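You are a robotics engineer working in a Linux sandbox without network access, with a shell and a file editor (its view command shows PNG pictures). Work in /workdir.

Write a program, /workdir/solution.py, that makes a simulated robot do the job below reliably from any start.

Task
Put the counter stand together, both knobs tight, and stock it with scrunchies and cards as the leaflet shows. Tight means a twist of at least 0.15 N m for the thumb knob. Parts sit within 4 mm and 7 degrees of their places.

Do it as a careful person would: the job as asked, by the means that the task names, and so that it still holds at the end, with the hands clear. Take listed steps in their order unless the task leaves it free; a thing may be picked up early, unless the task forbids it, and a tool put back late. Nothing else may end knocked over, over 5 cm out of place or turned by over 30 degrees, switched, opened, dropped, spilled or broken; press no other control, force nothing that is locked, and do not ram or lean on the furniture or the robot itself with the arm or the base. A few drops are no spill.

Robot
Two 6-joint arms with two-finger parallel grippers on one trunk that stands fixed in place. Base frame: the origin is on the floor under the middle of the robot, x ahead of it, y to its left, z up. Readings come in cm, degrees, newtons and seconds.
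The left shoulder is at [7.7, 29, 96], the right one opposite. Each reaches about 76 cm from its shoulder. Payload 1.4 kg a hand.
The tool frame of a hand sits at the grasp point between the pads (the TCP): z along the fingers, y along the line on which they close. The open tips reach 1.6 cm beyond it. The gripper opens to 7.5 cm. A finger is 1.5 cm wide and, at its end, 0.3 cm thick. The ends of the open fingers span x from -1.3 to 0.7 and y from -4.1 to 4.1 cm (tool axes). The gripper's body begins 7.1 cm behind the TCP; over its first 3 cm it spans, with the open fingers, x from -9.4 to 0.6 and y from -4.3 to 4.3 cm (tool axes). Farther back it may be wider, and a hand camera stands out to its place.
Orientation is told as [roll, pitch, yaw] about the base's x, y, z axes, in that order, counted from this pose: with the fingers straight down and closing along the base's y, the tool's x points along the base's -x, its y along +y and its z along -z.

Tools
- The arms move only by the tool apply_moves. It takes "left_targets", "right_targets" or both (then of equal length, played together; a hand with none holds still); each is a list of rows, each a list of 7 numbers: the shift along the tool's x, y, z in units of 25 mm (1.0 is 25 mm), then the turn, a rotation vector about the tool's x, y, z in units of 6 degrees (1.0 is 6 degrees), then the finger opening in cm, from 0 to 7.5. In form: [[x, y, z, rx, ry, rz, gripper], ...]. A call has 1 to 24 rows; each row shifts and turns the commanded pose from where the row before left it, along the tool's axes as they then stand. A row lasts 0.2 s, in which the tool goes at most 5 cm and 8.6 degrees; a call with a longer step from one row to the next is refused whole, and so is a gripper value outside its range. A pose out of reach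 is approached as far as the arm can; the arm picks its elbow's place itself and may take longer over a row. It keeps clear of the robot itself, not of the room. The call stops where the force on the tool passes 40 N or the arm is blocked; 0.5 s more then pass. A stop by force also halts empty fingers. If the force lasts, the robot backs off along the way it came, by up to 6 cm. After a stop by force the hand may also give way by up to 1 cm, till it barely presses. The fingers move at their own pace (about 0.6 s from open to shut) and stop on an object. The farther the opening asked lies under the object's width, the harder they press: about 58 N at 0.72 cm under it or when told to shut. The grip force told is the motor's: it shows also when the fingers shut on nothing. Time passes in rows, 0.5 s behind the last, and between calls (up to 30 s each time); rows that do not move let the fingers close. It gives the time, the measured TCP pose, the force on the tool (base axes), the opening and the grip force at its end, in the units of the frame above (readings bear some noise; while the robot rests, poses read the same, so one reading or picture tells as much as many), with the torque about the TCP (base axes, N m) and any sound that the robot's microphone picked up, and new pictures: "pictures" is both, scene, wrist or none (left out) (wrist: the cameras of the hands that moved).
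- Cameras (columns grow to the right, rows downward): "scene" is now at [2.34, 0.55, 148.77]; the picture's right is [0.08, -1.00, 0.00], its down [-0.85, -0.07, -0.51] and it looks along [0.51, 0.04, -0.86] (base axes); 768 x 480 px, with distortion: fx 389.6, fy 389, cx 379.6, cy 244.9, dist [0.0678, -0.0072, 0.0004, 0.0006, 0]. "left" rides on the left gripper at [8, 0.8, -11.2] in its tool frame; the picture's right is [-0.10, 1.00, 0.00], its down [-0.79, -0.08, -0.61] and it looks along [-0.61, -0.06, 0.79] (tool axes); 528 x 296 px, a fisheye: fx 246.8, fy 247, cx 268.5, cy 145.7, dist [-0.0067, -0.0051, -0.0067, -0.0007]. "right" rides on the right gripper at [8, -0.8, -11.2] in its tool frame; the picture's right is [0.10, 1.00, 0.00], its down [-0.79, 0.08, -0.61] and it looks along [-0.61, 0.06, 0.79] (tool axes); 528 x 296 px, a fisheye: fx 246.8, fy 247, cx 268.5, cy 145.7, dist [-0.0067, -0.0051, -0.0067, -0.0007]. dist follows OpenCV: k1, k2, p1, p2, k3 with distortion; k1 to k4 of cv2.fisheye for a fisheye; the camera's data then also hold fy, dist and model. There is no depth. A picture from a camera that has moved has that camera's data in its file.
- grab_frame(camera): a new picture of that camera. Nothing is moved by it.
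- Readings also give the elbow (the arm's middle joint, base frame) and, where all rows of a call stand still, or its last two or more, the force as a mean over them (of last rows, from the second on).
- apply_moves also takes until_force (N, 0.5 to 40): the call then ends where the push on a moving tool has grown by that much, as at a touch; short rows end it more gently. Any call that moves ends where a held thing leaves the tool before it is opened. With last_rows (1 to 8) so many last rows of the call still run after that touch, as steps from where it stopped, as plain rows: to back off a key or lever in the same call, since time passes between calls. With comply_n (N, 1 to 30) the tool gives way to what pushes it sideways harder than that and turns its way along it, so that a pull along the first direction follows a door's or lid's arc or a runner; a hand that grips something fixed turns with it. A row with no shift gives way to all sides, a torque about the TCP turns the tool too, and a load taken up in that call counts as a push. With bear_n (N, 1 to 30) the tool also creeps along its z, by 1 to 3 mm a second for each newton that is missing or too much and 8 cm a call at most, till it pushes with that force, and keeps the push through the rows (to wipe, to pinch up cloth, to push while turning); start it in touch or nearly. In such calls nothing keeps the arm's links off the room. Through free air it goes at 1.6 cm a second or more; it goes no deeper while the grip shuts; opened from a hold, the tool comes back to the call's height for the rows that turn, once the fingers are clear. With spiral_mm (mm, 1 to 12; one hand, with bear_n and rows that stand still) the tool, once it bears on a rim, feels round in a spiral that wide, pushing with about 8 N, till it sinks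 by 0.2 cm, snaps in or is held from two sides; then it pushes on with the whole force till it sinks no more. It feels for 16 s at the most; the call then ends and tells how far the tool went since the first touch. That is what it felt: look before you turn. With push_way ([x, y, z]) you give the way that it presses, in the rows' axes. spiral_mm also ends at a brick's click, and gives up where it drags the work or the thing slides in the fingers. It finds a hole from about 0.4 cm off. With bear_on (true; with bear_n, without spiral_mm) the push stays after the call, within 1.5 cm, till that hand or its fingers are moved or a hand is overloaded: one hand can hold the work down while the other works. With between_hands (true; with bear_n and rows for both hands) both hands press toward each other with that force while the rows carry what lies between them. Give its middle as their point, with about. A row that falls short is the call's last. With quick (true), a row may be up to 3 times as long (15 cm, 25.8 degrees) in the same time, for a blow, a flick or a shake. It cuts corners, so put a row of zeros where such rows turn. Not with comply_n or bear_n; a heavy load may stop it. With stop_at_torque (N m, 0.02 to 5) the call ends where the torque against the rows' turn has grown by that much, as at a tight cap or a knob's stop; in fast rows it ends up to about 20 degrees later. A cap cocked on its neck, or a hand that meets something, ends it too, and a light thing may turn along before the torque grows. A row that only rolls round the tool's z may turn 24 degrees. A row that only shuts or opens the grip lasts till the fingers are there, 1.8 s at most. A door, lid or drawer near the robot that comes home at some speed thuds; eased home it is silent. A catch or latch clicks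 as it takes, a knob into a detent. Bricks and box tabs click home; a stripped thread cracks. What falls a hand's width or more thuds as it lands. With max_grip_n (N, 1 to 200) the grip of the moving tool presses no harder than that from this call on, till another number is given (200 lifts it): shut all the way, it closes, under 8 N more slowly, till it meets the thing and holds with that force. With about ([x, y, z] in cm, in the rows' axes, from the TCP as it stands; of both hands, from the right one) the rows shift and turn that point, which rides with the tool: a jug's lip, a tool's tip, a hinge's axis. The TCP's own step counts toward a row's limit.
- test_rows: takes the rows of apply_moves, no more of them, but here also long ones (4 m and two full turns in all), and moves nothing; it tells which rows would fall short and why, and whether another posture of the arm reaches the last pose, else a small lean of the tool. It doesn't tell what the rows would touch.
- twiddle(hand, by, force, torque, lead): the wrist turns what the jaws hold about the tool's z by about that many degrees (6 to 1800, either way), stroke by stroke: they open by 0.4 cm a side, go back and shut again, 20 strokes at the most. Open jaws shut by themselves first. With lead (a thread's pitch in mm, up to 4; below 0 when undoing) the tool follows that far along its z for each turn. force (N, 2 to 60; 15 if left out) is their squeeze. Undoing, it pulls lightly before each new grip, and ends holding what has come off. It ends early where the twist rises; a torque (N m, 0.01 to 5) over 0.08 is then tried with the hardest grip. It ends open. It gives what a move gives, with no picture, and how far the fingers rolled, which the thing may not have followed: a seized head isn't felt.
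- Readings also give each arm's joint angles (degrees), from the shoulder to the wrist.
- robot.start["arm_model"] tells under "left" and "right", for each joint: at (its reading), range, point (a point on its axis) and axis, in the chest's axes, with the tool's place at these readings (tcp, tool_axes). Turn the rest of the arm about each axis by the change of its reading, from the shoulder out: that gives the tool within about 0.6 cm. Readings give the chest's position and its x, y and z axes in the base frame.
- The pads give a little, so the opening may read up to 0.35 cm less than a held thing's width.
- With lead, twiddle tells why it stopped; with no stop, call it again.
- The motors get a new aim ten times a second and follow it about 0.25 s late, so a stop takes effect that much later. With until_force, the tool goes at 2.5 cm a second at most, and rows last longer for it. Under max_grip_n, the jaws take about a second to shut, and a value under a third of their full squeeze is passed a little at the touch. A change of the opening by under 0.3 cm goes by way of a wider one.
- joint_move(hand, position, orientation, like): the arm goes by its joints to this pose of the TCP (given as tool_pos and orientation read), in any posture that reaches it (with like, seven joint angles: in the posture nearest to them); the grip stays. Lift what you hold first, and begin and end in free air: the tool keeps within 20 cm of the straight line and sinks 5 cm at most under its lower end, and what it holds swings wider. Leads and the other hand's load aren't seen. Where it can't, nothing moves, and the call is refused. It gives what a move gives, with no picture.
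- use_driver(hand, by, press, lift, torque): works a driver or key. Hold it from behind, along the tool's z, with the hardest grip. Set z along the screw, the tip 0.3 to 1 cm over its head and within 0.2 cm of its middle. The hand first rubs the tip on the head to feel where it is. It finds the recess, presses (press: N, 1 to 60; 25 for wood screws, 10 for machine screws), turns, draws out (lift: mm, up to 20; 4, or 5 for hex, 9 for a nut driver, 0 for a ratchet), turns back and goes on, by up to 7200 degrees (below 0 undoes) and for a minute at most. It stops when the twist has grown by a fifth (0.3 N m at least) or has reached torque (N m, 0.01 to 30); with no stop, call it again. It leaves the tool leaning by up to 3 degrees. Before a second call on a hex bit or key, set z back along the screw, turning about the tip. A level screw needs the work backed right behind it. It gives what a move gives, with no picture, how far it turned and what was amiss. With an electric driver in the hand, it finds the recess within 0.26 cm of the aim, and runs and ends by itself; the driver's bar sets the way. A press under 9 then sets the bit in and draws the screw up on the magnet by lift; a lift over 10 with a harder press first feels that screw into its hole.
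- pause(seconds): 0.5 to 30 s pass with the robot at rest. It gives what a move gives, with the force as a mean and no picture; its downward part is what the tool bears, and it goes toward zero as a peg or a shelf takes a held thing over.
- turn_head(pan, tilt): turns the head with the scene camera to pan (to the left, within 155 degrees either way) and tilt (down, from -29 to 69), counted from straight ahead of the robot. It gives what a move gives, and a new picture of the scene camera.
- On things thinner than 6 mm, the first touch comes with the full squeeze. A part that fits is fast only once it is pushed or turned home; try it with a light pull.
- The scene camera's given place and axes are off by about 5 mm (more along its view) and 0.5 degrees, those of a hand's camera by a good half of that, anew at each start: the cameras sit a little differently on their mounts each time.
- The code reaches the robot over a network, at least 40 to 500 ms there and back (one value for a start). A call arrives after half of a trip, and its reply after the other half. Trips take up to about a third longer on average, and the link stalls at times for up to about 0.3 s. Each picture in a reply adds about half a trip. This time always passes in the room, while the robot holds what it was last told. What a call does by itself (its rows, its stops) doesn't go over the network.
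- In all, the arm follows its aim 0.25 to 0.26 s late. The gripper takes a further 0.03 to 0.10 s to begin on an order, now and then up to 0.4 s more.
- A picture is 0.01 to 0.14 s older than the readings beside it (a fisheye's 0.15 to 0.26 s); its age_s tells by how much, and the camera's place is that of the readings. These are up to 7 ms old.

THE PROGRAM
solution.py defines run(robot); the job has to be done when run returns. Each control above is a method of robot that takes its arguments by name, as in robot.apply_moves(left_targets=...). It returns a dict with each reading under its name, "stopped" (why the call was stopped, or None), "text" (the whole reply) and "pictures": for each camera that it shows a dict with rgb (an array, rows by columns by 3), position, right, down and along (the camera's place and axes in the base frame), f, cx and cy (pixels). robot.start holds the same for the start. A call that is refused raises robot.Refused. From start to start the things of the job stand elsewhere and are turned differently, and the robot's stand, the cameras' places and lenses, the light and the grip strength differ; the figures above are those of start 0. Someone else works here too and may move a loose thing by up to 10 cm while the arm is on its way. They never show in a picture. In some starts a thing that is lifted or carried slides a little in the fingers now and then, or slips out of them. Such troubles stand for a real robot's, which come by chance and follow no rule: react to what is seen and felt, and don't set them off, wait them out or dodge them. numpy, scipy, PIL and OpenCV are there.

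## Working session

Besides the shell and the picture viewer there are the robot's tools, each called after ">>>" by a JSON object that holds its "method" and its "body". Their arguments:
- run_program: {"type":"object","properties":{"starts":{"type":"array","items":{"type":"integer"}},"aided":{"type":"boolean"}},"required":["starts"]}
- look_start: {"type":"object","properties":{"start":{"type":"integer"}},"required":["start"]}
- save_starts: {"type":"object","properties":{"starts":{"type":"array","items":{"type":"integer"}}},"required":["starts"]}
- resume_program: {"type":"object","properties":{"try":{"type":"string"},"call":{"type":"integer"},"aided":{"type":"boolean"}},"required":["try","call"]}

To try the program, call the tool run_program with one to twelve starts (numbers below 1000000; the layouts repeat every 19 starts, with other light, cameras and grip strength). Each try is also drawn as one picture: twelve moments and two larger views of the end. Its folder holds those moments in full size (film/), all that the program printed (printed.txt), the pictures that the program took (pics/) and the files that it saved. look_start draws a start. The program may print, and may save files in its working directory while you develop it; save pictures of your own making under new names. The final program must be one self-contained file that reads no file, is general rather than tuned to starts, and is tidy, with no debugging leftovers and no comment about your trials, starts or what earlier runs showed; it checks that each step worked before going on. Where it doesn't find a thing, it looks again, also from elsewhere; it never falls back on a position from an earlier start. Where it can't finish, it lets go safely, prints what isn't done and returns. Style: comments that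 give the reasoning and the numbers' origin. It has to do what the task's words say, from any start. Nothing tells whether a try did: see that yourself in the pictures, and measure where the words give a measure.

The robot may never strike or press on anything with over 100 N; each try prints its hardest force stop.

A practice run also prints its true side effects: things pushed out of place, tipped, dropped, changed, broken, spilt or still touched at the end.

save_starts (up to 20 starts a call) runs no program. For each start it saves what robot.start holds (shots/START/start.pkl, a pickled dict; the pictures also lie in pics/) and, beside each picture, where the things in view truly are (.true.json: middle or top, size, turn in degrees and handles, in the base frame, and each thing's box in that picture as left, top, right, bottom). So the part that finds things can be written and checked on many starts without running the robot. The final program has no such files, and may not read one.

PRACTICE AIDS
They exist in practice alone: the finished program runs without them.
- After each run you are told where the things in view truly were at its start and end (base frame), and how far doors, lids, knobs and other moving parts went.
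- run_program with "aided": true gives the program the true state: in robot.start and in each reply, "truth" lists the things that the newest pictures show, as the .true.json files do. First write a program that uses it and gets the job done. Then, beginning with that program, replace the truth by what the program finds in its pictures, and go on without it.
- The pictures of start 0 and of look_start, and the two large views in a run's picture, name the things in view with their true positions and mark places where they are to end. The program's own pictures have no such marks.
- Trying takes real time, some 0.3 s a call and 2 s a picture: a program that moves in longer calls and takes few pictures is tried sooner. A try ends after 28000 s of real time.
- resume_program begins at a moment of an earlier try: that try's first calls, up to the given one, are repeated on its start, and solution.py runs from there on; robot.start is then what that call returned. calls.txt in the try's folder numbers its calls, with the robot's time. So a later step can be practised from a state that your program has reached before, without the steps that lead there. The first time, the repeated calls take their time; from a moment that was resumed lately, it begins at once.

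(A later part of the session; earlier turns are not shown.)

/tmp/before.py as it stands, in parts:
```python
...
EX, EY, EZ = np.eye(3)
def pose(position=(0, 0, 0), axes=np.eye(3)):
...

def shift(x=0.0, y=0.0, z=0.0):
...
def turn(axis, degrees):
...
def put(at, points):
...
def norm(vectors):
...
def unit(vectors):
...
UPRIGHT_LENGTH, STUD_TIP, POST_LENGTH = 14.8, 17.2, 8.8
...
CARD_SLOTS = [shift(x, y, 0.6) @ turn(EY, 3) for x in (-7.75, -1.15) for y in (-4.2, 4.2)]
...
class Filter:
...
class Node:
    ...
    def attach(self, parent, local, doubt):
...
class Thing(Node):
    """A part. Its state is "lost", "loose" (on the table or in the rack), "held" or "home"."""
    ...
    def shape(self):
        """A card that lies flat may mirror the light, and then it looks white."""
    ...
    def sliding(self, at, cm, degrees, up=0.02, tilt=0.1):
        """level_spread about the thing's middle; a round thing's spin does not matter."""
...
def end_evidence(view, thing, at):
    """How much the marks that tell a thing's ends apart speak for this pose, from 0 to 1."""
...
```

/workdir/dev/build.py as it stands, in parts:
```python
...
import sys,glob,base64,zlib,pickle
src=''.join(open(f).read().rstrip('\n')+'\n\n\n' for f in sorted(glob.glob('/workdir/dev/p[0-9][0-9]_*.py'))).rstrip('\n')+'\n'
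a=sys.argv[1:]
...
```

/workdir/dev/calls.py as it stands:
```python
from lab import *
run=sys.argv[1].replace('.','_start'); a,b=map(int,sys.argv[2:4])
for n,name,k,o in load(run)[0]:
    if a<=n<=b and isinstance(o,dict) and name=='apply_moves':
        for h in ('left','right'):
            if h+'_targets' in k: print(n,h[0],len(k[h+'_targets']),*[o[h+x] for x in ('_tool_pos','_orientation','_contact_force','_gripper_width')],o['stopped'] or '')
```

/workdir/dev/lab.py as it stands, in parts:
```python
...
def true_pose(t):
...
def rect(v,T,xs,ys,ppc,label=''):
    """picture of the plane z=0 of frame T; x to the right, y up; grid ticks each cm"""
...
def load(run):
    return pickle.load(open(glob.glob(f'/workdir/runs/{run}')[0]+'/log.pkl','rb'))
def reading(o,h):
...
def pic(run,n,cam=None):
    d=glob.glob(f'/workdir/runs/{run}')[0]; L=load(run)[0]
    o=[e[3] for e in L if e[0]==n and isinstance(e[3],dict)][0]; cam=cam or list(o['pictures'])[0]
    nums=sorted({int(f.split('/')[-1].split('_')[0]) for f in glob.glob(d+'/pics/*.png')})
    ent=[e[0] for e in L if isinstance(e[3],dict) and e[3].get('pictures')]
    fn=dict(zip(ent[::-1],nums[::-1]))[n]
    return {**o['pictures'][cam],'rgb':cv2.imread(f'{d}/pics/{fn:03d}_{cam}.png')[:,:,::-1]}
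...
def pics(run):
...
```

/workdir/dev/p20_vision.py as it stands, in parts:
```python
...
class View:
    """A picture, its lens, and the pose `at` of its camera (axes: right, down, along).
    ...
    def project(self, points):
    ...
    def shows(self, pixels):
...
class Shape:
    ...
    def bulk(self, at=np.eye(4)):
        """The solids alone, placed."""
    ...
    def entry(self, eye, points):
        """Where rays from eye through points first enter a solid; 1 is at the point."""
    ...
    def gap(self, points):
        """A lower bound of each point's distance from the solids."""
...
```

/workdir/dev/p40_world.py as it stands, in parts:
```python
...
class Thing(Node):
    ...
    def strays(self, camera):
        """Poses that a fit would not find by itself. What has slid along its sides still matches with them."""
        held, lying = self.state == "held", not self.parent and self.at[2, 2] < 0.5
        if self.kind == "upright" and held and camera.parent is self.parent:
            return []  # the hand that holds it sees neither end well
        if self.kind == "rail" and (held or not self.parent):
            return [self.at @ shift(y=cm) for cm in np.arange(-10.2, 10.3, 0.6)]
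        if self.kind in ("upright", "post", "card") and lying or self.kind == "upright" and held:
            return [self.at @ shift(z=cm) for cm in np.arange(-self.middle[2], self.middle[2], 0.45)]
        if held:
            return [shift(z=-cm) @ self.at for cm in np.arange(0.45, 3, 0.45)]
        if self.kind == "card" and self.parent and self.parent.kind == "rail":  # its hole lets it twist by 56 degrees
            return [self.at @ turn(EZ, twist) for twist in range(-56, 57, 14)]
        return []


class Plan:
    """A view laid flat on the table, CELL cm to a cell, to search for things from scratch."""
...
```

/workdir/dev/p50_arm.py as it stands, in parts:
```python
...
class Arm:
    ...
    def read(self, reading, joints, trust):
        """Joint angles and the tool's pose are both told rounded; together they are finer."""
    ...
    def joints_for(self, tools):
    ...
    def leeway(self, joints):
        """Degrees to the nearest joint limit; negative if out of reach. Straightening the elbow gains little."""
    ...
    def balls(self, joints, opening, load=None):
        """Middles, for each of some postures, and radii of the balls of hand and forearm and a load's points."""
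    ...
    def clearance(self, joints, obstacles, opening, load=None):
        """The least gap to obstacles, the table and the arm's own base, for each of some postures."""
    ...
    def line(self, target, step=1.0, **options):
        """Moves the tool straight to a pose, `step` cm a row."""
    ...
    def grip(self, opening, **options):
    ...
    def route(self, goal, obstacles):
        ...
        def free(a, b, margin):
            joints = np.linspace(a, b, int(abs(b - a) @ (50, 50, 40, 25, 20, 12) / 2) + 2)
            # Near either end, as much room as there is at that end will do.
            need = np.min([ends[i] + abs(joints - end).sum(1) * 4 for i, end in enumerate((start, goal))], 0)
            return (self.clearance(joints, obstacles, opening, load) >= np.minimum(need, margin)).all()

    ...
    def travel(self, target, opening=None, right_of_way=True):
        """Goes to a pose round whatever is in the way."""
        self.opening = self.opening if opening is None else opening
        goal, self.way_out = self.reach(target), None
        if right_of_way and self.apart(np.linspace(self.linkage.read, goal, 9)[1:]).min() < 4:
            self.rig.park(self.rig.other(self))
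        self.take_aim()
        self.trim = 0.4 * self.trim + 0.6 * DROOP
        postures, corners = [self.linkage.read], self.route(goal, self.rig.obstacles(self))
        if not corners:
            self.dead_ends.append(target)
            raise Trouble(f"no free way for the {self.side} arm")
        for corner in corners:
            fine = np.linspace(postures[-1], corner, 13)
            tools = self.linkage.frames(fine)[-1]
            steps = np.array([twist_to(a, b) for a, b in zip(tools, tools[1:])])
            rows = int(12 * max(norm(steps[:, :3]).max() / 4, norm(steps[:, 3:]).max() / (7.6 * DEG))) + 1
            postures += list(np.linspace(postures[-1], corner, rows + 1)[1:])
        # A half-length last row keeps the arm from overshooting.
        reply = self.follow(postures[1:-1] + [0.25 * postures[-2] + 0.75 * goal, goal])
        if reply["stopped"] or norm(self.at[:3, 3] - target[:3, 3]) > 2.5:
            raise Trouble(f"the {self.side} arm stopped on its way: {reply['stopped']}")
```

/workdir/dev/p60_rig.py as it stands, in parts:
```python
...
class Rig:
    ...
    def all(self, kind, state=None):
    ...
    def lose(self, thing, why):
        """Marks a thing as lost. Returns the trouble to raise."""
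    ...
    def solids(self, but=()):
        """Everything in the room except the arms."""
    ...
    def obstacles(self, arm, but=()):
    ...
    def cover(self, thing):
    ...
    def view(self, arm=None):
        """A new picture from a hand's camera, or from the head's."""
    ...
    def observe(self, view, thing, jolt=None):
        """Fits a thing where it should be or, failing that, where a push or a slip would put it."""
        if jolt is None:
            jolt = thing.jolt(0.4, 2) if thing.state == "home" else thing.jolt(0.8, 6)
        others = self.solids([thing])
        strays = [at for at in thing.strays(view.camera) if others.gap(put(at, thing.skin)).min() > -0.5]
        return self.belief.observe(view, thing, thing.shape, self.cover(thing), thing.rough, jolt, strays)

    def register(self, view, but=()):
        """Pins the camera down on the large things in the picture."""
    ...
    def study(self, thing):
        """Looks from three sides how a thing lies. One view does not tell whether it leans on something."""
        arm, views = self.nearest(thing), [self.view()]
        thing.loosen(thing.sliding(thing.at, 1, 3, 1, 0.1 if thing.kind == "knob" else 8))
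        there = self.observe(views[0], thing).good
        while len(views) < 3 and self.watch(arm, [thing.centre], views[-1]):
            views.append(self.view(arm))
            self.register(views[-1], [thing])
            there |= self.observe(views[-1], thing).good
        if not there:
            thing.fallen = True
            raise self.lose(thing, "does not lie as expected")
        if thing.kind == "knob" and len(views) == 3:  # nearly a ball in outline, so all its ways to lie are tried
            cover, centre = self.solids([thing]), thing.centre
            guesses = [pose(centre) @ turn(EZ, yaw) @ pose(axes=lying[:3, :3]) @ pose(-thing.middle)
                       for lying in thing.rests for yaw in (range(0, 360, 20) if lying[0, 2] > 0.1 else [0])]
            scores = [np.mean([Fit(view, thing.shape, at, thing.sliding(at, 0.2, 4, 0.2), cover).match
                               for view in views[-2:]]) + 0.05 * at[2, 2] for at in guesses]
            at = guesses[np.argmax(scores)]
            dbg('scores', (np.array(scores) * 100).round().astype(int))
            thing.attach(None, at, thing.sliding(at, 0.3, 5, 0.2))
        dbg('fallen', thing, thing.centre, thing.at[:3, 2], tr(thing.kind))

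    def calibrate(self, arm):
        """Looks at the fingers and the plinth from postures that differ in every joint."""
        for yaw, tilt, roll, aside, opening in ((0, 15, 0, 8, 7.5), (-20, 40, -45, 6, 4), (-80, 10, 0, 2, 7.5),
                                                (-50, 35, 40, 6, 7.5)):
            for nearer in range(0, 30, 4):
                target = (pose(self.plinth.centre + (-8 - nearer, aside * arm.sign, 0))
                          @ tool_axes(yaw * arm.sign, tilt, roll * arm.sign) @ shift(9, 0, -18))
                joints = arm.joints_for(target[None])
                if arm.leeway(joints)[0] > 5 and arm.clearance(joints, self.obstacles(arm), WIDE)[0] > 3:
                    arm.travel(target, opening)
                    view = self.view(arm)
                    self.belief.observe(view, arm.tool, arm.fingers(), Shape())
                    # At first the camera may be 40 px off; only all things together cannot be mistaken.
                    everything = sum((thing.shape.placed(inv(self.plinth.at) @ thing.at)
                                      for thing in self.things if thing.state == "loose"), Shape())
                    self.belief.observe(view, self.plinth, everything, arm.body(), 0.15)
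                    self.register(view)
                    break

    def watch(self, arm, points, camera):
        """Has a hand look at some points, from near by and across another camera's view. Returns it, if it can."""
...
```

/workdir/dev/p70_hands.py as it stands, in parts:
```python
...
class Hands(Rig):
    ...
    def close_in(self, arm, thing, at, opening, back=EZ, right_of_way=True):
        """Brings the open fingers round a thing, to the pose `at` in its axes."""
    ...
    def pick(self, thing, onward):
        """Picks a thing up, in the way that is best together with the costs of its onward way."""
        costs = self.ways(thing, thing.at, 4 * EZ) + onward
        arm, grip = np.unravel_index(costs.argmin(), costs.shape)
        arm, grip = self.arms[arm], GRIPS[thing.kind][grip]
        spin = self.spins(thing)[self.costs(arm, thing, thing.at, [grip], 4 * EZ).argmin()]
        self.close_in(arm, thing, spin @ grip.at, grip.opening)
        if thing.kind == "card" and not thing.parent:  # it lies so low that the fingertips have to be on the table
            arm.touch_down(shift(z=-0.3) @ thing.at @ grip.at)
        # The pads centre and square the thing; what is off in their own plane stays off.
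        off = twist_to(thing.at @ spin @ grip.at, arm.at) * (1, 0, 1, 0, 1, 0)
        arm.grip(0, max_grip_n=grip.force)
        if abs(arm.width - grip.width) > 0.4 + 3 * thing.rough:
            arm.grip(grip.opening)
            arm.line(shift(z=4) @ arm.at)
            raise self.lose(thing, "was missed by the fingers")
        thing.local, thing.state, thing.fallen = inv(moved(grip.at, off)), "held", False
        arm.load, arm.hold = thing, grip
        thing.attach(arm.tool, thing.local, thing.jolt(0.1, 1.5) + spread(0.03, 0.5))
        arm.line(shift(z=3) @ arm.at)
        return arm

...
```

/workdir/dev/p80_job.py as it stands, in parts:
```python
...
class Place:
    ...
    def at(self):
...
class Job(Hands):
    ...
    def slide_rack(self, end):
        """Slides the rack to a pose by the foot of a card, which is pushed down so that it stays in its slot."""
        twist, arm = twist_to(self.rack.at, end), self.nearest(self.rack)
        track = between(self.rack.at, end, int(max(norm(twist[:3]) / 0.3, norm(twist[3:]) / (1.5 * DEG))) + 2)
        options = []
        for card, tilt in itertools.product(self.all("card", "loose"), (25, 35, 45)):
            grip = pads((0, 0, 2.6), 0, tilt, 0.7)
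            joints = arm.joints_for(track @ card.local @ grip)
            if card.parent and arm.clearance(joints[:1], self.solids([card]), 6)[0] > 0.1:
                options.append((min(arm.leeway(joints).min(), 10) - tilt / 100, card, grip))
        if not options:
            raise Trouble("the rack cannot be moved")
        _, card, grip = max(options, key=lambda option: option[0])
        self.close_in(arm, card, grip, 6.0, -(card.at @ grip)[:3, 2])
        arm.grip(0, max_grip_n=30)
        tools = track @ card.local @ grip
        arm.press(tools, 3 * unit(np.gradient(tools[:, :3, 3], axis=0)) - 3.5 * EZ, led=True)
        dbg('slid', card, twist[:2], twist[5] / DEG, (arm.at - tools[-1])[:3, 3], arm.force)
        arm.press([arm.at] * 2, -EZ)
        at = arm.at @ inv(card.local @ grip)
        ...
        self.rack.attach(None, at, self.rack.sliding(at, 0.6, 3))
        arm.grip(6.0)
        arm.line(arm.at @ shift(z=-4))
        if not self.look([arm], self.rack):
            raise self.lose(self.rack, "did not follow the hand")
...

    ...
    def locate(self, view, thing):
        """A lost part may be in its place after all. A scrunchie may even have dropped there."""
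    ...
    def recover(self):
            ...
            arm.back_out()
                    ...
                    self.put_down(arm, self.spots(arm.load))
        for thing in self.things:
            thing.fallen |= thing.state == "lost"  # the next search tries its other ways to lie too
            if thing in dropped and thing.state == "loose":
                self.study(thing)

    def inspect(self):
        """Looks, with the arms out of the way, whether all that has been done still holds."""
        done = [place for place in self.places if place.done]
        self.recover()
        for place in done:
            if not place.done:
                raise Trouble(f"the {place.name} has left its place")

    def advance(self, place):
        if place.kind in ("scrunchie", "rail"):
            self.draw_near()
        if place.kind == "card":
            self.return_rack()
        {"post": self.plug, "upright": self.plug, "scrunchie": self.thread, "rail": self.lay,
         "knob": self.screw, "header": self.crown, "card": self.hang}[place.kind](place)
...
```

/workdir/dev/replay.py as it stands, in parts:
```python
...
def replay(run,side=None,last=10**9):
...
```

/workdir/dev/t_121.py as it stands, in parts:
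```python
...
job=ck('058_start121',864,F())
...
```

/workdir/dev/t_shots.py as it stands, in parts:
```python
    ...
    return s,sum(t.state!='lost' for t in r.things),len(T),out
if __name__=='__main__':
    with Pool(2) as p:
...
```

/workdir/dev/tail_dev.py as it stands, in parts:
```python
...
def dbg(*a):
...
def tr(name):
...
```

```bash
cd /workdir/dev; cat >> t_121.py <<'E'
arm=job.right; T=arm.dead_ends[-1]; obs=job.obstacles(arm)
for name,way in (('axis',-T[:3,2]),('up',EZ)):
    J=arm.joints_for(np.array([pose(d*way)@T for d in np.arange(-4,10,1.)]))
    print(name,arm.clearance(J,obs,6.0),'\n  need',.49+4*abs(J-J[4]).sum(1))
P,R=arm.balls(J[4:5],6.0)
for t in job.things:
    g=t.shape.bulk(t.at).gap(P[0])-R
    if g.min()<2: print(t,t.centre,g.min(),g.argmin())
E
timeout 300 python3 t_121.py | tail -8; grep -n "CHECKPOINT header" /workdir/runs/058_start129/debug.txt; awk '/CHECKPOINT header/{p=1} p' /workdir/runs/058_start129/debug.txt | head -22 | cut -c1-330
```

```text
axis [0.36 0.51 0.51 0.53 0.64 0.79 0.98 1.33 1.04 1.21 2.06 2.92 3.77 4.62] 
  need [1.84 1.5  1.16 0.83 0.49 0.82 1.15 1.48 1.81 2.13 2.45 2.76 3.06 3.36]
up [0.01 0.36 0.36 0.64 0.64 0.69 0.63 1.07 1.01 1.93 2.62 3.57 4.57 5.57] 
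  need [1.71 1.41 1.1  0.8  0.49 0.8  1.11 1.42 1.73 2.05 2.36 2.67 2.99 3.3 ]
red card [ 46.42 -36.59  78.77] 0.6357402340639855 30
orange card [ 44.99 -26.38  78.86] 0.8125316771452333 31
green card [ 41.1  -33.83  78.86] 0.8351315090391183 31
blue card [ 50.82 -29.42  78.87] 1.4023599867449064 32
107:[866 1709s] CHECKPOINT header
[866 1709s] CHECKPOINT header
[866 1709s] present [ -4   1 -16] 8.22
[874 1728s] slid orange card [-4.06 -0.73] -16.0 [0.28 0.1  0.08] [ 3.4 -3.5  0.4]
[878 1733s] rack [ 0.56  0.85  0.03 -0.03  0.03  3.83] [([64.6, -31.9, 77.6], [74.6, 80.6], -126.0), ([55.1, -30.2, 78.8], [74.6, 83.1], -126.0), ([54.7, -19.3, 78.8], [74.6, 83.1], -127.0), ([49.8, -26.3, 78.8], [74.6, 83.1], -126.0), ([60.0, -23.4, 78.8], [74.6, 83.1], -126.0)]
[878 1733s] present [-1  0 -4] 8.43
[888 1752s] slid red card [-0.8  -0.59] -4.0 [-0.14 -0.16  0.03] [5.7 0.  3.6]
[892 1756s] rack [ 0.14 -0.18  0.    0.01  0.02  0.91] [([63.3, -32.3, 77.6], [74.6, 80.6], -130.0), ([54.0, -30.0, 78.8], [74.6, 83.1], -130.0), ([52.7, -21.4, 79.2], [74.6, 83.8], -135.0), ([48.5, -26.3, 79.1], [74.6, 83.7], -130.0), ([59.3, -23.7, 78.8], [74.6, 83.1], -130.0)]
[892 1756s] present [0 0 0] 7.87
[892 1756s] CHECKPOINT presented
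[906 1788s] header [-0.07  0.63  2.72  7.33  0.15  0.02] [([43.4, 2.1, 97.0], [93.2, 100.9], -88.0)] [([40.7, 1.8, 91.0], [89.6, 92.4], -88.0)]
[909 1791s] header [ 0.    0.71  2.45  7.74 -0.01 -0.2 ] [([43.4, 2.2, 96.8], [92.9, 100.6], -89.0)] [([40.7, 1.8, 91.0], [89.6, 92.4], -88.0)]
[913 1801s]   rehearsed [-0.01 -0.12 -0.07] -0.07 -0.1
[914 1803s]   rehearsed [ 0.02 -0.05  0.19] -0.0 -0.05
[915 1807s]   pecked 0.0 [ 0.02 -0.12 -0.83]
[919 1813s] header [-0.03 -0.07 -0.06  0.21  0.39 -0.2 ] [([43.4, 1.7, 94.2], [91.2, 97.3], -88.0)] [([40.7, 1.7, 90.9], [89.6, 92.3], -88.0)]
[923 1818s] header [-0.01 -0.03 -0.02  0.51 -0.56 -0.28] [([43.4, 1.7, 94.2], [91.2, 97.2], -88.0)] [([40.7, 1.7, 90.9], [89.6, 92.3], -88.0)]
[926 1828s] CHECKPOINT orange card
[945 1870s] slid green card [3.71 1.83] 15.24 [ 1.33 -0.72  0.14] [-0.4  0.9  3.8]
[949 1874s] rack [ 3.69 -0.28  0.03 -0.01  0.04 -5.67] [([43.4, 1.7, 94.2], [91.2, 97.2], -88.0), ([61.9, -33.3, 78.8], [74.6, 83.1], -120.0), ([59.0, -25.1, 79.0], [74.6, 83.4], -127.0), ([55.8, -30.1, 78.8], [74.6, 83.1], -120.0), ([66.0, -26.2, 78.8], [74.6, 83.1], -120.0)]
[968 1912s] slid green card [-3.7  -0.09] 5.67 [ 1.31 -0.06  0.09] [ 7.5 -1.1  4.7]
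[972 1917s] rack [ 3.48  0.08  0.03 -0.01  0.05 -3.58] [([43.4, 1.7, 94.2], [91.2, 97.2], -88.0), ([62.0, -33.0, 78.8], [74.6, 83.1], -118.0), ([60.2, -27.1, 76.2], [75.8, 76.6], 155.0), ([56.0, -30.1, 78.8], [74.6, 83.1], -118.0), ([65.8, -25.8, 78.8], [74.6, 83.1], -118.0)]
[981 1933s] slid green card [-3.47 -0.29] 3.58 [ 0.42 -0.25 -0.07] [ 7.9 -1.6  2.8]
```

```bash
cd /workdir/dev; ./fr.py -s 0.75 -c 4 058.129:867-950 2>&1 | tail -2
```

```text
21
```

View /tmp/s.png

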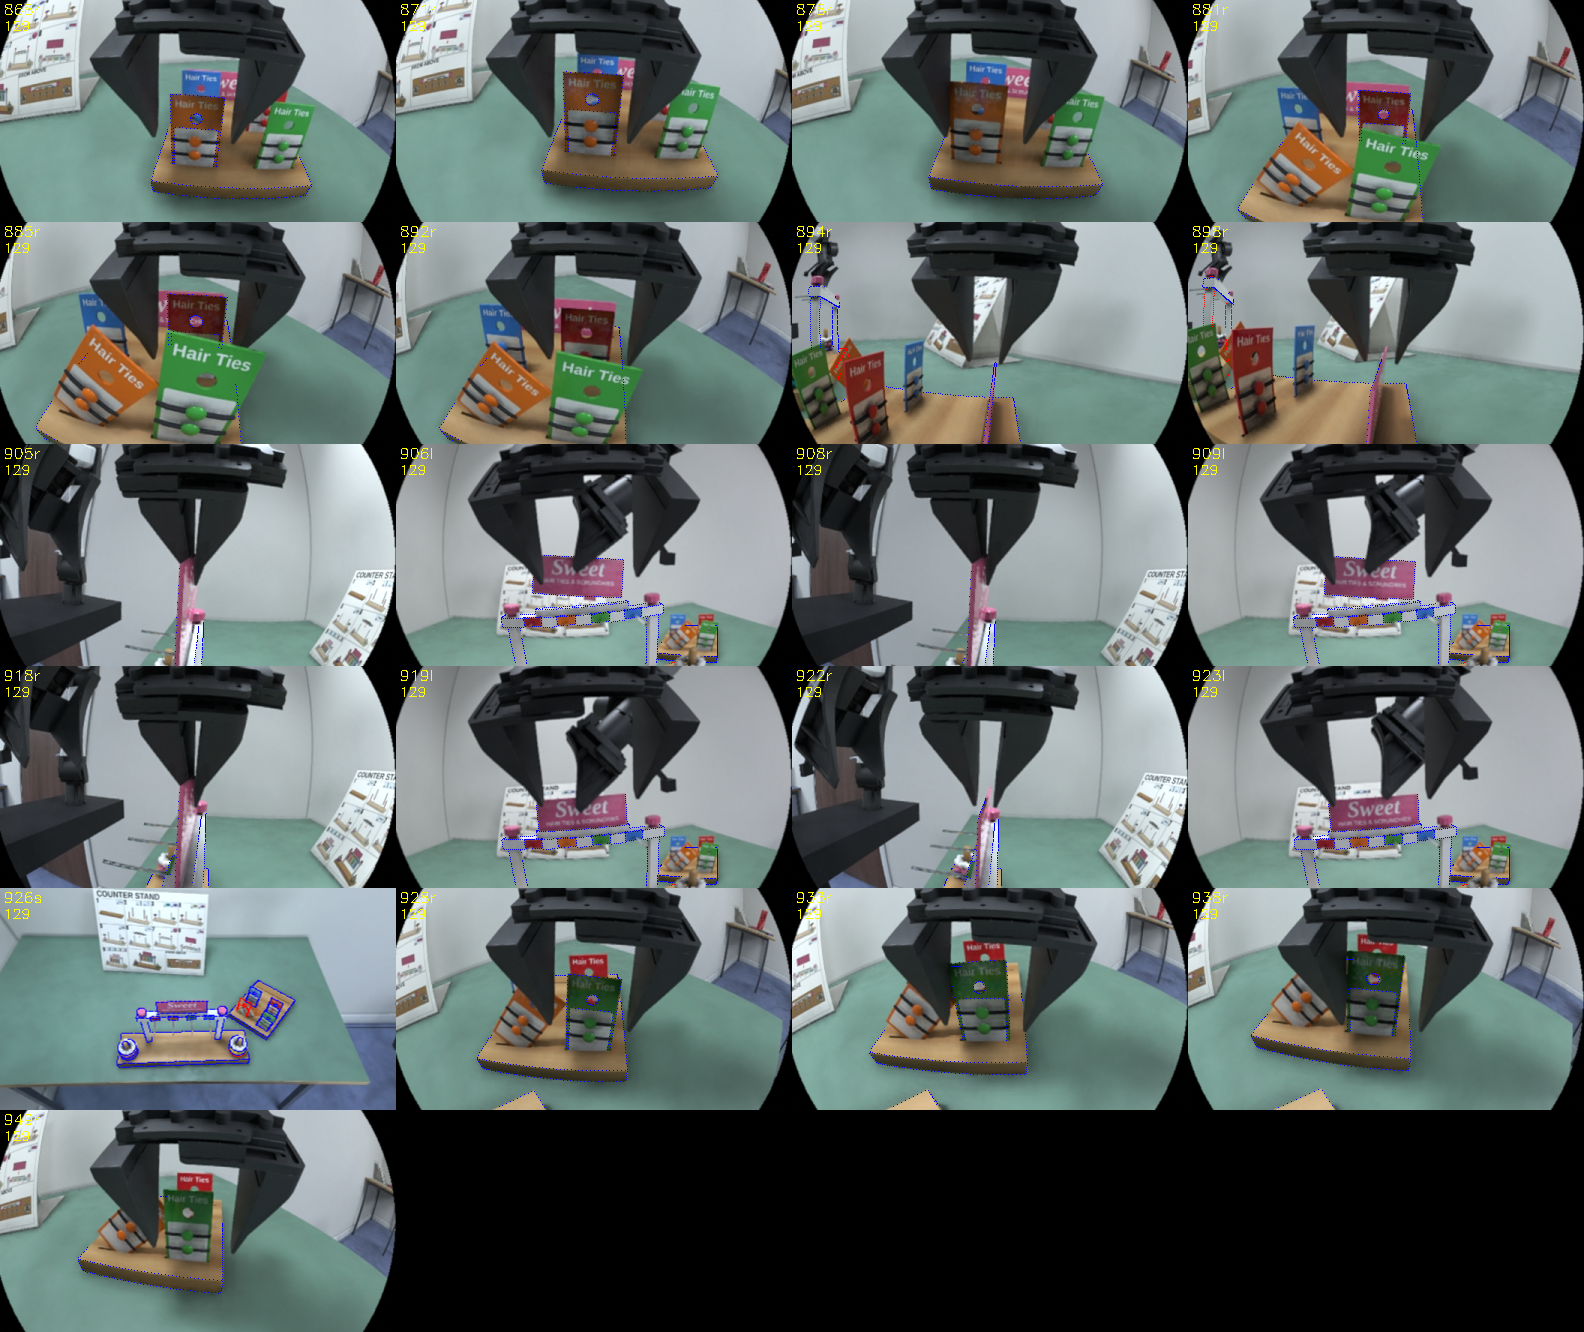

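```bash
cd /workdir/dev; awk '/CHECKPOINT left white upright/{p=1} p' /workdir/runs/058_start298/debug.txt | grep -v wiggled | head -42 | cut -c1-150; grep -c . /workdir/runs/058_start298/debug.txt
```

```text
[88 164s] CHECKPOINT left white upright
[109 206s] stood 1.19
[113 211s] seen 1.88 [-0.04 -0.08 -0.08  0.72  0.69 -0.4 ]
[117 215s] CHECKPOINT right white upright
[144 271s] stood -0.27
[150 282s] seen -0.54 [-0.22  0.21  2.34  0.27 -0.91 -0.2 ]
[162 304s] stood -0.26
[168 315s] seen -0.53 [-0.24  0.22  2.33  0.07 -1.   -0.34]
[180 337s] stood -0.46
[186 348s] seen -0.54 [-0.38  0.33  2.34  0.03  0.   -0.59]
[198 370s] stood -0.16
[204 381s] seen -0.52 [-0.14  0.35  2.32  0.54 -0.55 -0.75]
[216 403s] stood -0.14
[222 414s] seen -0.48 [ 0.03  0.34  2.28  0.3  -0.65 -0.32]
[223 417s] TROUBLE the right white upright does not go in
[233 442s] touched [-0.01 -0.04  0.14] [-1.1  1.   6.7]
[244 463s] fallen white upright [30.23 21.61 75.02] [-0.01  1.    0.01] [([60.8, 12.9, 83.4], [74.8, 92.0], 5.0), ([31.0, 20.7, 74.8], [74.0, 75.6], 8
[244 463s] CHECKPOINT right white upright
[268 507s] stood -0.27
[274 518s] seen -0.52 [ 0.01  0.21  2.32  0.18 -0.76  0.11]
[286 539s] stood -0.23
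[292 550s] seen -0.51 [-0.04  0.35  2.31  0.26 -0.85  0.39]
[304 572s] stood -0.24
[310 583s] seen -0.49 [-0.07  0.3   2.29  0.15 -0.68 -0.04]
[322 605s] stood -0.18
[328 616s] seen -0.49 [-0.02  0.24  2.29  0.1  -0.89  0.23]
[339 634s] TROUBLE the left arm does not reach
[349 660s] touched [ 0.08 -0.03  0.09] [-0.2  1.8  7.5]
[360 681s] fallen white upright [30.2  22.08 74.9 ] [-0.01  1.    0.  ] [([62.2, 11.7, 83.4], [74.8, 92.0], 9.0), ([31.1, 20.6, 74.8], [74.0, 75.6], 8
[360 681s] CHECKPOINT right white upright
[384 725s] stood -0.66
[390 736s] seen -0.55 [-0.12  0.43  2.35  0.15 -0.67  0.24]
[401 754s] TROUBLE the left arm does not reach
[411 781s] touched [ 0.03 -0.11  0.1 ] [0.3 0.3 6.8]
[423 803s] fallen white upright [30.21 22.01 74.91] [-0.01  1.    0.  ] [([62.5, 11.5, 83.4], [74.8, 92.0], 10.0), ([31.0, 20.6, 74.8], [74.0, 75.6], 
[423 803s] CHECKPOINT right white upright
[435 830s] touched [ 0.01 -0.06  0.1 ] [-2.7  2.   3.5]
[465 888s] stood -0.11
[468 898s]   > apply_moves stopped in row 12 (right hand): the arm was blocked; the commanded pose is now the measured one
[471 899s] seen -0.48 [-0.04  0.25  2.28  0.51 -1.15 -0.5 ]
[483 921s]   > apply_moves stopped in row 12 (right hand): the arm was blocked; the commanded pose is now the measured one
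[483 921s] stood -0.92
159
```

```bash
cd /workdir/dev; ./fr.py -s 0.85 -c 3 058.298:127-153 2>&1 | tail -2; python3 calls.py 058.298 138 150 | cut -c1-200
```

```text
8
139 l 7 [55.0, -7.47, 88.14] [-114.6, -78.9, 113.1] [-2.8, 4.3, 1.8] 1.5 
140 l 7 [55.02, -7.48, 88.12] [-115.7, -78.9, 114.3] [-4.3, 5.2, 4.8] 1.5 
141 l 7 [55.02, -7.48, 88.12] [-115.5, -78.8, 114.2] [-5.6, 6.2, 3.9] 1.5 
142 l 6 [55.46, -7.36, 87.99] [-118.0, -77.8, 117.1] [-6.4, 5.2, 4.8] 1.5 
143 l 9 [55.02, -7.05, 87.76] [-116.6, -77.6, 115.7] [3.6, -3.9, 2.0] 1.5 
144 l 12 [56.85, -9.38, 88.26] [7.6, -84.7, -8.7] [-1.9, 3.2, 7.1] 1.5 
145 l 12 [56.73, -8.95, 88.3] [-13.1, -85.8, 12.2] [-0.5, -1.7, 4.5] 1.5 
146 l 12 [56.78, -8.95, 88.26] [-9.7, -85.5, 8.7] [0.9, -1.7, 5.5] 1.5 
147 l 12 [56.69, -9.02, 88.19] [-6.4, -85.7, 5.4] [0.4, -2.6, 6.4] 1.5 
148 l 4 [56.71, -8.97, 88.61] [-8.9, -86.1, 8.1] [0.0, 0.8, -0.6] 1.5 
```

View /tmp/s.png

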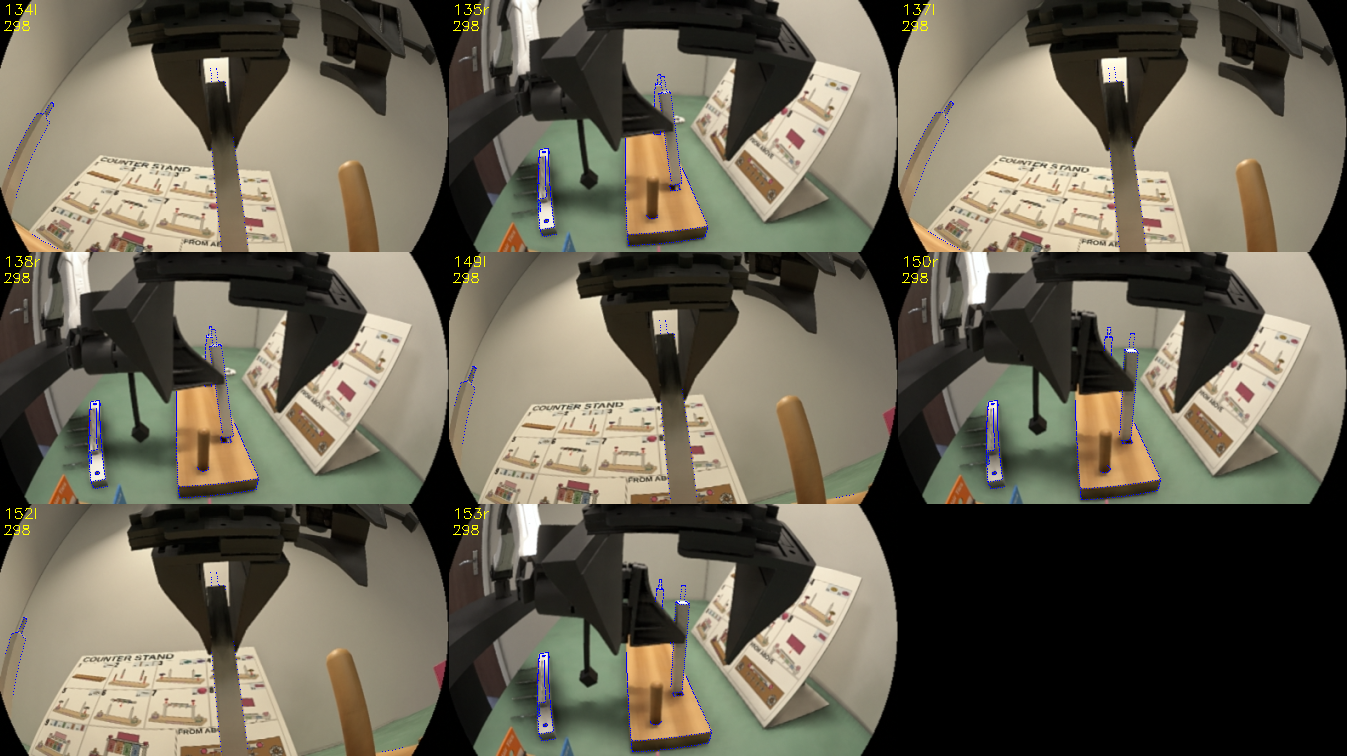

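```bash
cd /workdir/dev; cat > t_ends.py <<'E'
from lab import *
from multiprocessing import Pool
U=Thing(Filter(),'upright','white'); FL=shift(z=UPRIGHT_LENGTH)@turn(EX,180)
def one(run):
    L,O=load(run); O=[o for o in O if o['name']=='white upright' and o['good'] and abs(o['at'][2,2])<.3 and o['at'][2,3]<75.6]
    ns={o['n'] for o in O}; out=[]; T=[true_pose(t) for t in L[0][3].get('truth',[]) if 'upright' in t['name']]
    if len(T)<2: return []
    for n,name,k,r in pics(run):
        if n>140: break
        if n not in ns: continue
        for o in O:
            if o['n']!=n or o['cam'] not in r.get('pictures',{}): continue
            v=View(r['pictures'][o['cam']],(-.17,-.16)); v.at=o['view']; at=o['at']
            t=min(T,key=lambda t:norm(put(t,U.middle)-put(at,U.middle)))
            if norm(put(t,U.middle)-put(at,U.middle))>2.5: continue
            wrong=t[:3,2]@at[:3,2]<0
            if wrong: at=at@FL
            px=v.project(put(at,[(0,0,16.3),(0,0,-1.5)])); ends=v.project(put(at,[(0,0,14.8),(0,0,0)]))
            sc=v.focal[0]/norm(put(at,U.middle)-v.at[:3,3])
            seen=[norm(o['fit']-e).min()<1.3*sc for e in ends]
            tile=np.hstack([rect(v,at@shift(z=z)@turn(EY,-90),(-2.5,2.5),(-2,2),12) for z in (16,-1.2)])
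            out.append((run,n,o['cam'],wrong,end_evidence(v,U,at),end_evidence(v,U,at@FL),all(seen) and v.shows(px).all(),sc,tile))
    return out
if __name__=='__main__':
    runs=[d.split('/')[-1] for d in sorted(glob.glob('/workdir/runs/05[08]*')+glob.glob('/workdir/runs/046*')) if glob.glob(d+'/log.pkl')]
    with Pool(2) as p: R=sum(p.map(one,runs),[])
    pickle.dump(R,open('cache/ends.pkl','wb'))
    for cam in (('scene',),('left','right')):
        A=[r for r in R if r[2] in cam and r[6]]; d=np.array([r[4]-r[5] for r in A]); print(cam,len(A),np.percentile(d,[0,1,2,5,10,25,50]))
    A=sorted([r for r in R if r[6]],key=lambda r:r[4]-r[5])[:20]+[r for r in R if r[3]][:10]
    for r in A: print(r[0][:3]+r[0][9:],r[1],r[2][0],int(r[3]),'%.2f %.2f %d %.1f'%r[4:8],end=' | ')
    A+=A[-1:]*(-len(A)%10)
    cv2.imwrite('/tmp/s.png',np.vstack([np.hstack([np.pad(r[8],((2,2),(4,4),(0,0))) for r in A[i:i+10]]) for i in range(0,len(A),10)]))
E
time OMP_NUM_THREADS=1 timeout 550 python3 t_ends.py
```

```text
('scene',) 197 [0.   0.3  0.45 0.66 0.74 0.9  0.97]
('left', 'right') 659 [-1.   -0.77 -0.69 -0.52 -0.3   0.    0.  ]
05077 132 r 0 0.00 1.00 1 6.1 | 05097 114 r 0 0.00 1.00 1 7.6 | 05094 101 r 0 0.00 0.94 1 7.6 | 05094 112 r 0 0.00 0.93 1 7.6 | 05094 104 r 0 0.00 0.92 1 7.6 | 04674 107 r 0 0.00 0.82 1 5.2 | 04675 107 r 0 0.00 0.78 1 7.6 | 058272 113 r 0 0.00 0.77 1 7.0 | 058272 117 r 0 0.00 0.77 1 7.0 | 058272 104 r 0 0.00 0.76 1 7.0 | 04674 99 r 0 0.00 0.74 1 5.2 | 04675 99 r 0 0.00 0.74 1 7.6 | 04675 96 r 0 0.00 0.74 1 7.6 | 04674 96 r 0 0.00 0.70 1 5.2 | 058201 41 r 0 0.00 0.67 1 6.1 | 058201 38 r 0 0.00 0.65 1 6.1 | 05093 117 r 0 0.00 0.65 1 5.2 | 058289 37 r 0 0.00 0.64 1 7.4 | 058201 49 r 0 0.00 0.64 1 6.1 | 058289 53 r 0 0.00 0.63 1 7.4 | 058298 5 s 1 1.00 0.00 1 3.8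 | 058298 7 l 1 0.99 0.03 1 8.0 | 058298 9 l 1 1.00 0.36 1 8.1 | 058298 11 l 1 0.00 0.00 0 8.8 | 058298 13 l 1 1.00 0.93 0 11.0 | 058298 16 r 1 0.90 0.00 1 6.2 | 058298 18 r 1 0.73 0.00 0 6.9 | 058298 20 r 1 0.00 0.00 1 4.8 | 058298 22 r 1 0.00 0.00 1 4.4 | 058298 24 s 1 1.00 0.01 1 3.8 | 
real	0m25.953s
user	0m42.401s
sys	0m2.413s
```

View /tmp/s.png

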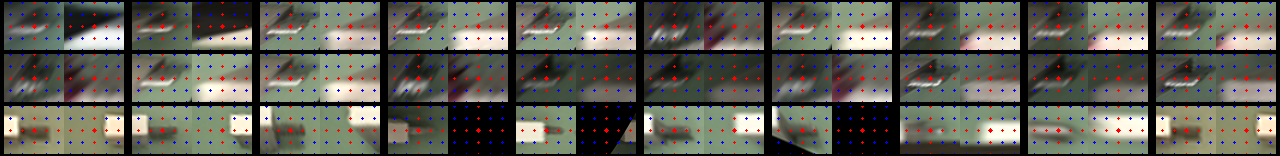

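```bash
cd /workdir/dev; sed -i 's/,sc,tile))/,sc,tile,unit(v.at[:3,3]-put(at,U.middle))[2]))/' t_ends.py; OMP_NUM_THREADS=1 timeout 550 python3 t_ends.py >/dev/null; python3 - <<'E'
import pickle,numpy as np,cv2
np.set_printoptions(precision=2,suppress=True)
R=pickle.load(open('/workdir/dev/cache/ends.pkl','rb'))
for lo in (.5,.6,.7,.8):
  for cam in (('scene',),('left','right')):
    A=[r for r in R if r[2] in cam and r[6] and r[9]>lo]; d=np.array([r[4]-r[5] for r in A]); print(lo,cam,len(A),np.percentile(d,[0,1,2,5,10,25,50]))
A=sorted([r for r in R if r[9]>.6],key=lambda r:r[4]-r[5])[:20]
for r in A: print(r[0][:3]+r[0][9:],r[1],r[2][0],'%.2f %.2f %d'%r[4:7],'%.2f'%r[9],end=' | ')
E
cat > t_cardlook.py <<'E'
from lab import *
for d in sorted(glob.glob('/workdir/runs/05[08]*')+glob.glob('/workdir/runs/046*')):
    run=d.split('/')[-1]
    if not glob.glob(d+'/log.pkl'): continue
    L,O=load(run)
    for o in O:
        if 'card' in o['name'] and o['at'][2,3]<75.5 and o['n']>300 and o['due']>5: print(run,o['n'],o['cam'],o['name'].split()[0],round(o['match'],2),round(o['due']),int(o['good']))
E
python3 t_cardlook.py > /tmp/cl.txt; echo; for c in scene right left; do echo $c $(grep -c " $c " /tmp/cl.txt); grep " $c " /tmp/cl.txt | grep -v 058_start129 | sort -k5 -n | head -7 | tr '\n' ';'; echo; done; grep 058_start129 /tmp/cl.txt | grep orange | tail -12 | cut -d' ' -f2- | tr '\n' ';'
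```

```text
0.5 ('scene',) 197 [0.   0.3  0.45 0.66 0.74 0.9  0.97]
0.5 ('left', 'right') 217 [-0.23 -0.11 -0.04  0.    0.    0.09  0.66]
0.6 ('scene',) 197 [0.   0.3  0.45 0.66 0.74 0.9  0.97]
0.6 ('left', 'right') 145 [-0.12 -0.08 -0.02  0.    0.    0.22  0.65]
0.7 ('scene',) 197 [0.   0.3  0.45 0.66 0.74 0.9  0.97]
0.7 ('left', 'right') 56 [-0.05 -0.03 -0.01  0.01  0.22  0.48  0.72]
0.8 ('scene',) 197 [0.   0.3  0.45 0.66 0.74 0.9  0.97]
0.8 ('left', 'right') 32 [-0.05 -0.04 -0.03 -0.01  0.03  0.45  0.7 ]
04666 11 l 0.00 1.00 0 0.98 | 05088 28 l 0.00 1.00 0 0.71 | 058272 9 l 0.00 1.00 0 0.98 | 058272 92 l 0.09 1.00 0 0.90 | 04669 27 l 0.00 0.91 0 0.72 | 04667 13 l 0.12 0.93 0 0.74 | 04669 85 l 0.50 1.00 0 0.91 | 058289 11 l 0.55 1.00 0 0.82 | 04675 11 l 0.55 1.00 0 0.93 | 058268 11 l 0.14 0.58 0 0.96 | 04666 16 r 0.00 0.43 0 0.60 | 058272 89 l 0.53 0.82 0 0.91 | 05092 90 l 0.71 1.00 0 0.81 | 04673 81 l 0.73 1.00 0 0.85 | 05090 93 l 0.83 1.00 0 0.92 | 05088 95 l 0.86 1.00 0 0.90 | 05088 92 l 0.86 1.00 0 0.93 | 04674 13 l 0.00 0.13 1 0.61 | 058255 93 l 0.88 1.00 0 0.89 | 04666 85 l 0.00 0.12 0 0.88 | 
scene 475
046_start69 849 scene orange 0.26 23 0;058_start201 841 scene orange 0.53 32 1;050_start77 905 scene green 0.56 45 1;058_start121 864 scene green 0.56 53 1;046_start69 849 scene orange 0.57 19 1;046_start69 856 scene red 0.59 36 1;046_start69 857 scene red 0.59 35 1;
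right 431
058_start243 975 right green 0.52 91 1;050_start90 899 right red 0.53 97 1;046_start69 819 right orange 0.55 96 1;046_start69 822 right orange 0.56 97 1;050_start90 902 right red 0.58 100 1;058_start282 951 right green 0.61 94 1;058_start282 948 right green 0.63 95 1;
left 42
046_start69 854 left orange 0.11 11 0;046_start77 605 left orange 0.62 32 1;046_start77 645 left orange 0.62 33 1;046_start77 506 left orange 0.65 29 1;046_start77 626 left orange 0.65 33 1;046_start77 647 left green 0.68 33 1;046_start77 508 left green 0.69 32 1;
1001 scene orange 0.26 29 0;1003 right orange 0.22 81 0;1008 right orange 0.28 87 0;1017 scene orange 0.29 28 0;1019 right orange 0.25 82 0;1024 right orange 0.31 90 0;1034 scene orange 0.26 29 0;1036 right orange 0.2 80 0;1041 right orange 0.3 88 0;1050 scene orange 0.27 29 0;1052 right orange 0.2 80 0;1058 right orange 0.26 84 0;
```

```bash
cd /workdir/dev; sed -n 520,532p p80_job.py; ./E <<'E'
# --- ends of uprights
sub('''        for thing in self.things:
            if thing.state == "lost":
                self.locate(view, thing)

''','''        for thing in self.things:
            if thing.state == "lost":
                self.locate(view, thing)
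        self.tell_ends(view)

    def tell_ends(self, view):
        """Checks at which end each lying upright has its stud. That takes a clear view of both ends from above."""
        eye = view.at[:3, 3]
        for thing in self.all("upright", "loose"):
            other = thing.at @ shift(z=UPRIGHT_LENGTH) @ turn(EX, 180)
            ends = np.concatenate([put(at, list(itertools.product([0], (-1.5, 0, 1.5), (15, 17.5))))
                                   for at in (thing.at, other)])
            clear = view.shows(view.project(ends)).all() and self.cover(thing).entry(eye, ends).min() > 1
            if (clear and unit(eye - thing.centre)[2] > 0.6 and self.observe(view, thing).good
                    and end_evidence(view, thing, other) > end_evidence(view, thing, thing.at) + 0.35):
                dbg('flipped', thing.centre, tr('upright'))
                thing.attach(None, other, thing.sliding(other, 0.3, 1))

''')
sub('''            thing.fallen = True
            raise self.lose(thing, "does not lie as expected")
''','''            thing.fallen = True
            raise self.lose(thing, "does not lie as expected")
        self.tell_ends(views[-1])
''')
sub('''                    self.register(view)
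                    break
''','''                    self.register(view)
                    self.tell_ends(view)
                    break
''')
# --- routes
sub('''            # Near either end, as much room as there is at that end will do.
            need = np.min([ends[i] + abs(joints - end).sum(1) * 4 for i, end in enumerate((start, goal))], 0)
''','''            # Near either end, as much room as there is at that end will do; at a lowered margin, farther off too.
            need = np.min([ends[i] + 4 * np.maximum(abs(joints - end).sum(1) - (1.8 - margin), 0)
                           for i, end in enumerate((start, goal))], 0)
''')
sub('''        for corner in corners:
            fine = np.linspace(postures[-1], corner, 13)
''','''        for corner in corners:
            if len(postures) > 1:  # the arm lags, and would cut the corner unless it waits there
                postures += postures[-1:] * 2
            fine = np.linspace(postures[-1], corner, 13)
''')
# --- rack
sub('''            joints = arm.joints_for(track @ card.local @ grip)
            if card.parent and arm.clearance(joints[:1], self.solids([card]), 6)[0] > 0.1:
                options.append((min(arm.leeway(joints).min(), 10) - tilt / 100, card, grip))
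''','''            joints = arm.joints_for(track @ card.local @ grip)
            way_in = arm.joints_for(np.array([card.at @ grip @ shift(z=-cm) for cm in range(0, 9, 2)]))
            room = arm.clearance(way_in, self.solids([card, self.rack]), 6).min()
            if card.parent and card.at[2, 2] > 0.98 and room > 0.1:
                options.append((min(arm.leeway(joints).min(), 10) + 4 * min(room, 1.5) - tilt / 100, card, grip))
''')
sub('''        self.close_in(arm, card, grip, 6.0, -(card.at @ grip)[:3, 2])
''','''        self.close_in(arm, card, grip, 6.0, -2 * (card.at @ grip)[:3, 2])
''')
sub('''        arm.grip(6.0)
        arm.line(arm.at @ shift(z=-4))
''','''        arm.grip(6.0)
        arm.line(arm.at @ shift(z=-8), 0.7)  # only then are the fingers clear of the card's top
''')
sub('''            arm.line(shift(z=4) @ arm.at)
            raise self.lose(thing, "was missed by the fingers")
''','''            arm.line(shift(z=4) @ arm.at)
            thing.fallen = True  # it may have been knocked over, now or before
            raise self.lose(thing, "was missed by the fingers")
''')
sub('''            return [self.at @ turn(EZ, twist) for twist in range(-56, 57, 14)]
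''','''            return [self.at @ turn(EZ, twist) for twist in range(-56, 57, 14)]
        if self.kind == "card" and self.parent:  # it may lean sideways on the end of its slot, which is 1.2 cm deep
            slot = self.parent.at @ min(CARD_SLOTS, key=lambda slot: norm((slot - self.local)[:3, 3]))
            return [slot @ shift(z=1.2 + abs(tip) / 34) @ turn(EX, tip) @ shift(z=-1.2) for tip in range(-45, 46, 15)]
''')
sub('''        others = self.solids([thing])
        strays =''','''        others = self.solids([thing] + [self.rack] * (thing.parent is self.rack))
        strays =''')
E
grep -n "fallen" p*.py | grep -v "^p60" | cut -c1-170
```

```text
    def crown(self, place):
        """Stands the header in the rail's slot: one corner first, along to the slot's end, and then level."""
        header, = self.all("header")
        for _ in range(3):
            end = self.present_header(header, place.at) if header.parent is self.rack else None
            if end is None:
                break
            self.rack_stood = self.rack.at if self.rack_stood is None else self.rack_stood
            self.slide_rack(end)
        checkpoint(self, 'presented')
        arm, header, seat = self.bring(place, 2.5 * EZ)
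        depth, corner = RIDGE_TOP - SLOT_FLOOR, np.array([0, 7 * arm.sign, 0])  # the corner next to the camera

p40_world.py:106:        self.kind, self.colour, self.state, self.fallen = kind, colour, "lost", False
p40_world.py:232:        for rank, lying in enumerate(thing.rests if thing.fallen else thing.rests[:1]):
p40_world.py:234:                doubt = thing.sliding(guess, 0.6, 2, tilt=6 if thing.fallen else 0.1)
p70_hands.py:121:            thing.fallen = True  # it may have been knocked over, now or before
p70_hands.py:123:        thing.local, thing.state, thing.fallen = inv(moved(grip.at, off)), "held", False
p80_job.py:642:            dropped_in = thing.kind == "scrunchie" and thing.fallen and place.takes(thing)
p80_job.py:646:                    place.thing, thing.state, thing.fallen = thing, "home", False
p80_job.py:655:        dropped = [thing for thing in self.things if thing.state == "lost" and thing.fallen]
p80_job.py:673:            thing.fallen |= thing.state == "lost"  # the next search tries its other ways to lie too
```

```bash
cd /workdir/dev; ./E <<'E'
sub('''        effort = norm(moves * (1, 1, 0.25)) + 6 * moves.any(1) - 4 * np.minimum(leeway, 8)
''','''        bother = 6 if self.rack_stood is None else 12  # a second slide has to be worth more than the first
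        effort = norm(moves * (1, 1, 0.25)) + bother * moves.any(1) - 4 * np.minimum(leeway, 8)
''')
sub('''                setbacks.append(place)
                upset = True
''','''                setbacks.append(place)
                upset = True
                if setbacks.count(place) == 2 and place and place.kind == "card" and not self.all("card", "held"):
                    self.places.sort(key=lambda each: each is place)  # the other cards may be in its way
''')
E
cat > t_new.py <<'E'
from replay import *
import sys,re,textwrap,ast
from multiprocessing import Pool
src=''.join(open(f).read() for f in sorted(glob.glob('/workdir/dev/p[0-9][0-9]_*.py'))); tree=ast.parse(src)
def one(run):
    out=[]
    def side(ns):
        for c in tree.body:
            for f in c.body if isinstance(c,ast.ClassDef) else ():
                if (c.name,getattr(f,'name','')) in (('Thing','strays'),('Rig','observe'),('Rig','tell_ends'),('Rig','survey'),('Rig','calibrate'),('Rig','study')):
                    exec(ast.unparse(f),ns); setattr(ns[c.name],f.name,ns.pop(f.name))
        ns['dbg']=lambda *a: out.append((ns['DEV']['n'],'flip')) if a[0]=='flipped' else None
        old=ns['Rig'].observe
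        def obs(s,view,t,*a):
            f=old(s,view,t,*a)
            if t.kind=='card' and t.parent is s.rack and t.at[2,2]<.985: out.append((ns['DEV']['n'],view.cam,t.colour,round(float(np.degrees(np.arcsin(t.at[2,1])))),round(float(f.match),2)))
            if t.kind=='header' and t.parent is s.rack and view.cam=='scene' and f.match<.6: out.append((ns['DEV']['n'],'header',round(float(f.match),2)))
            return f
        ns['Rig'].observe=obs
    try: why=replay(run,side)[1]
    except Exception as e: why=repr(e)
    print(run,why,out[:12],flush=True)
if __name__=='__main__':
    with Pool(2) as p: p.map(one,['058_start%d'%s for s in (298,129,282,289,201,255,272,243,268,292)],1)
E
(OMP_NUM_THREADS=1 timeout 1500 python3 t_new.py > /tmp/new.txt 2>&1 &); ./build.py dev 058.129:866 058.121:864 058.129:926; awk 'length>120' p[0-9]*.py | grep -v dbg
```

```text
2590 lines
```

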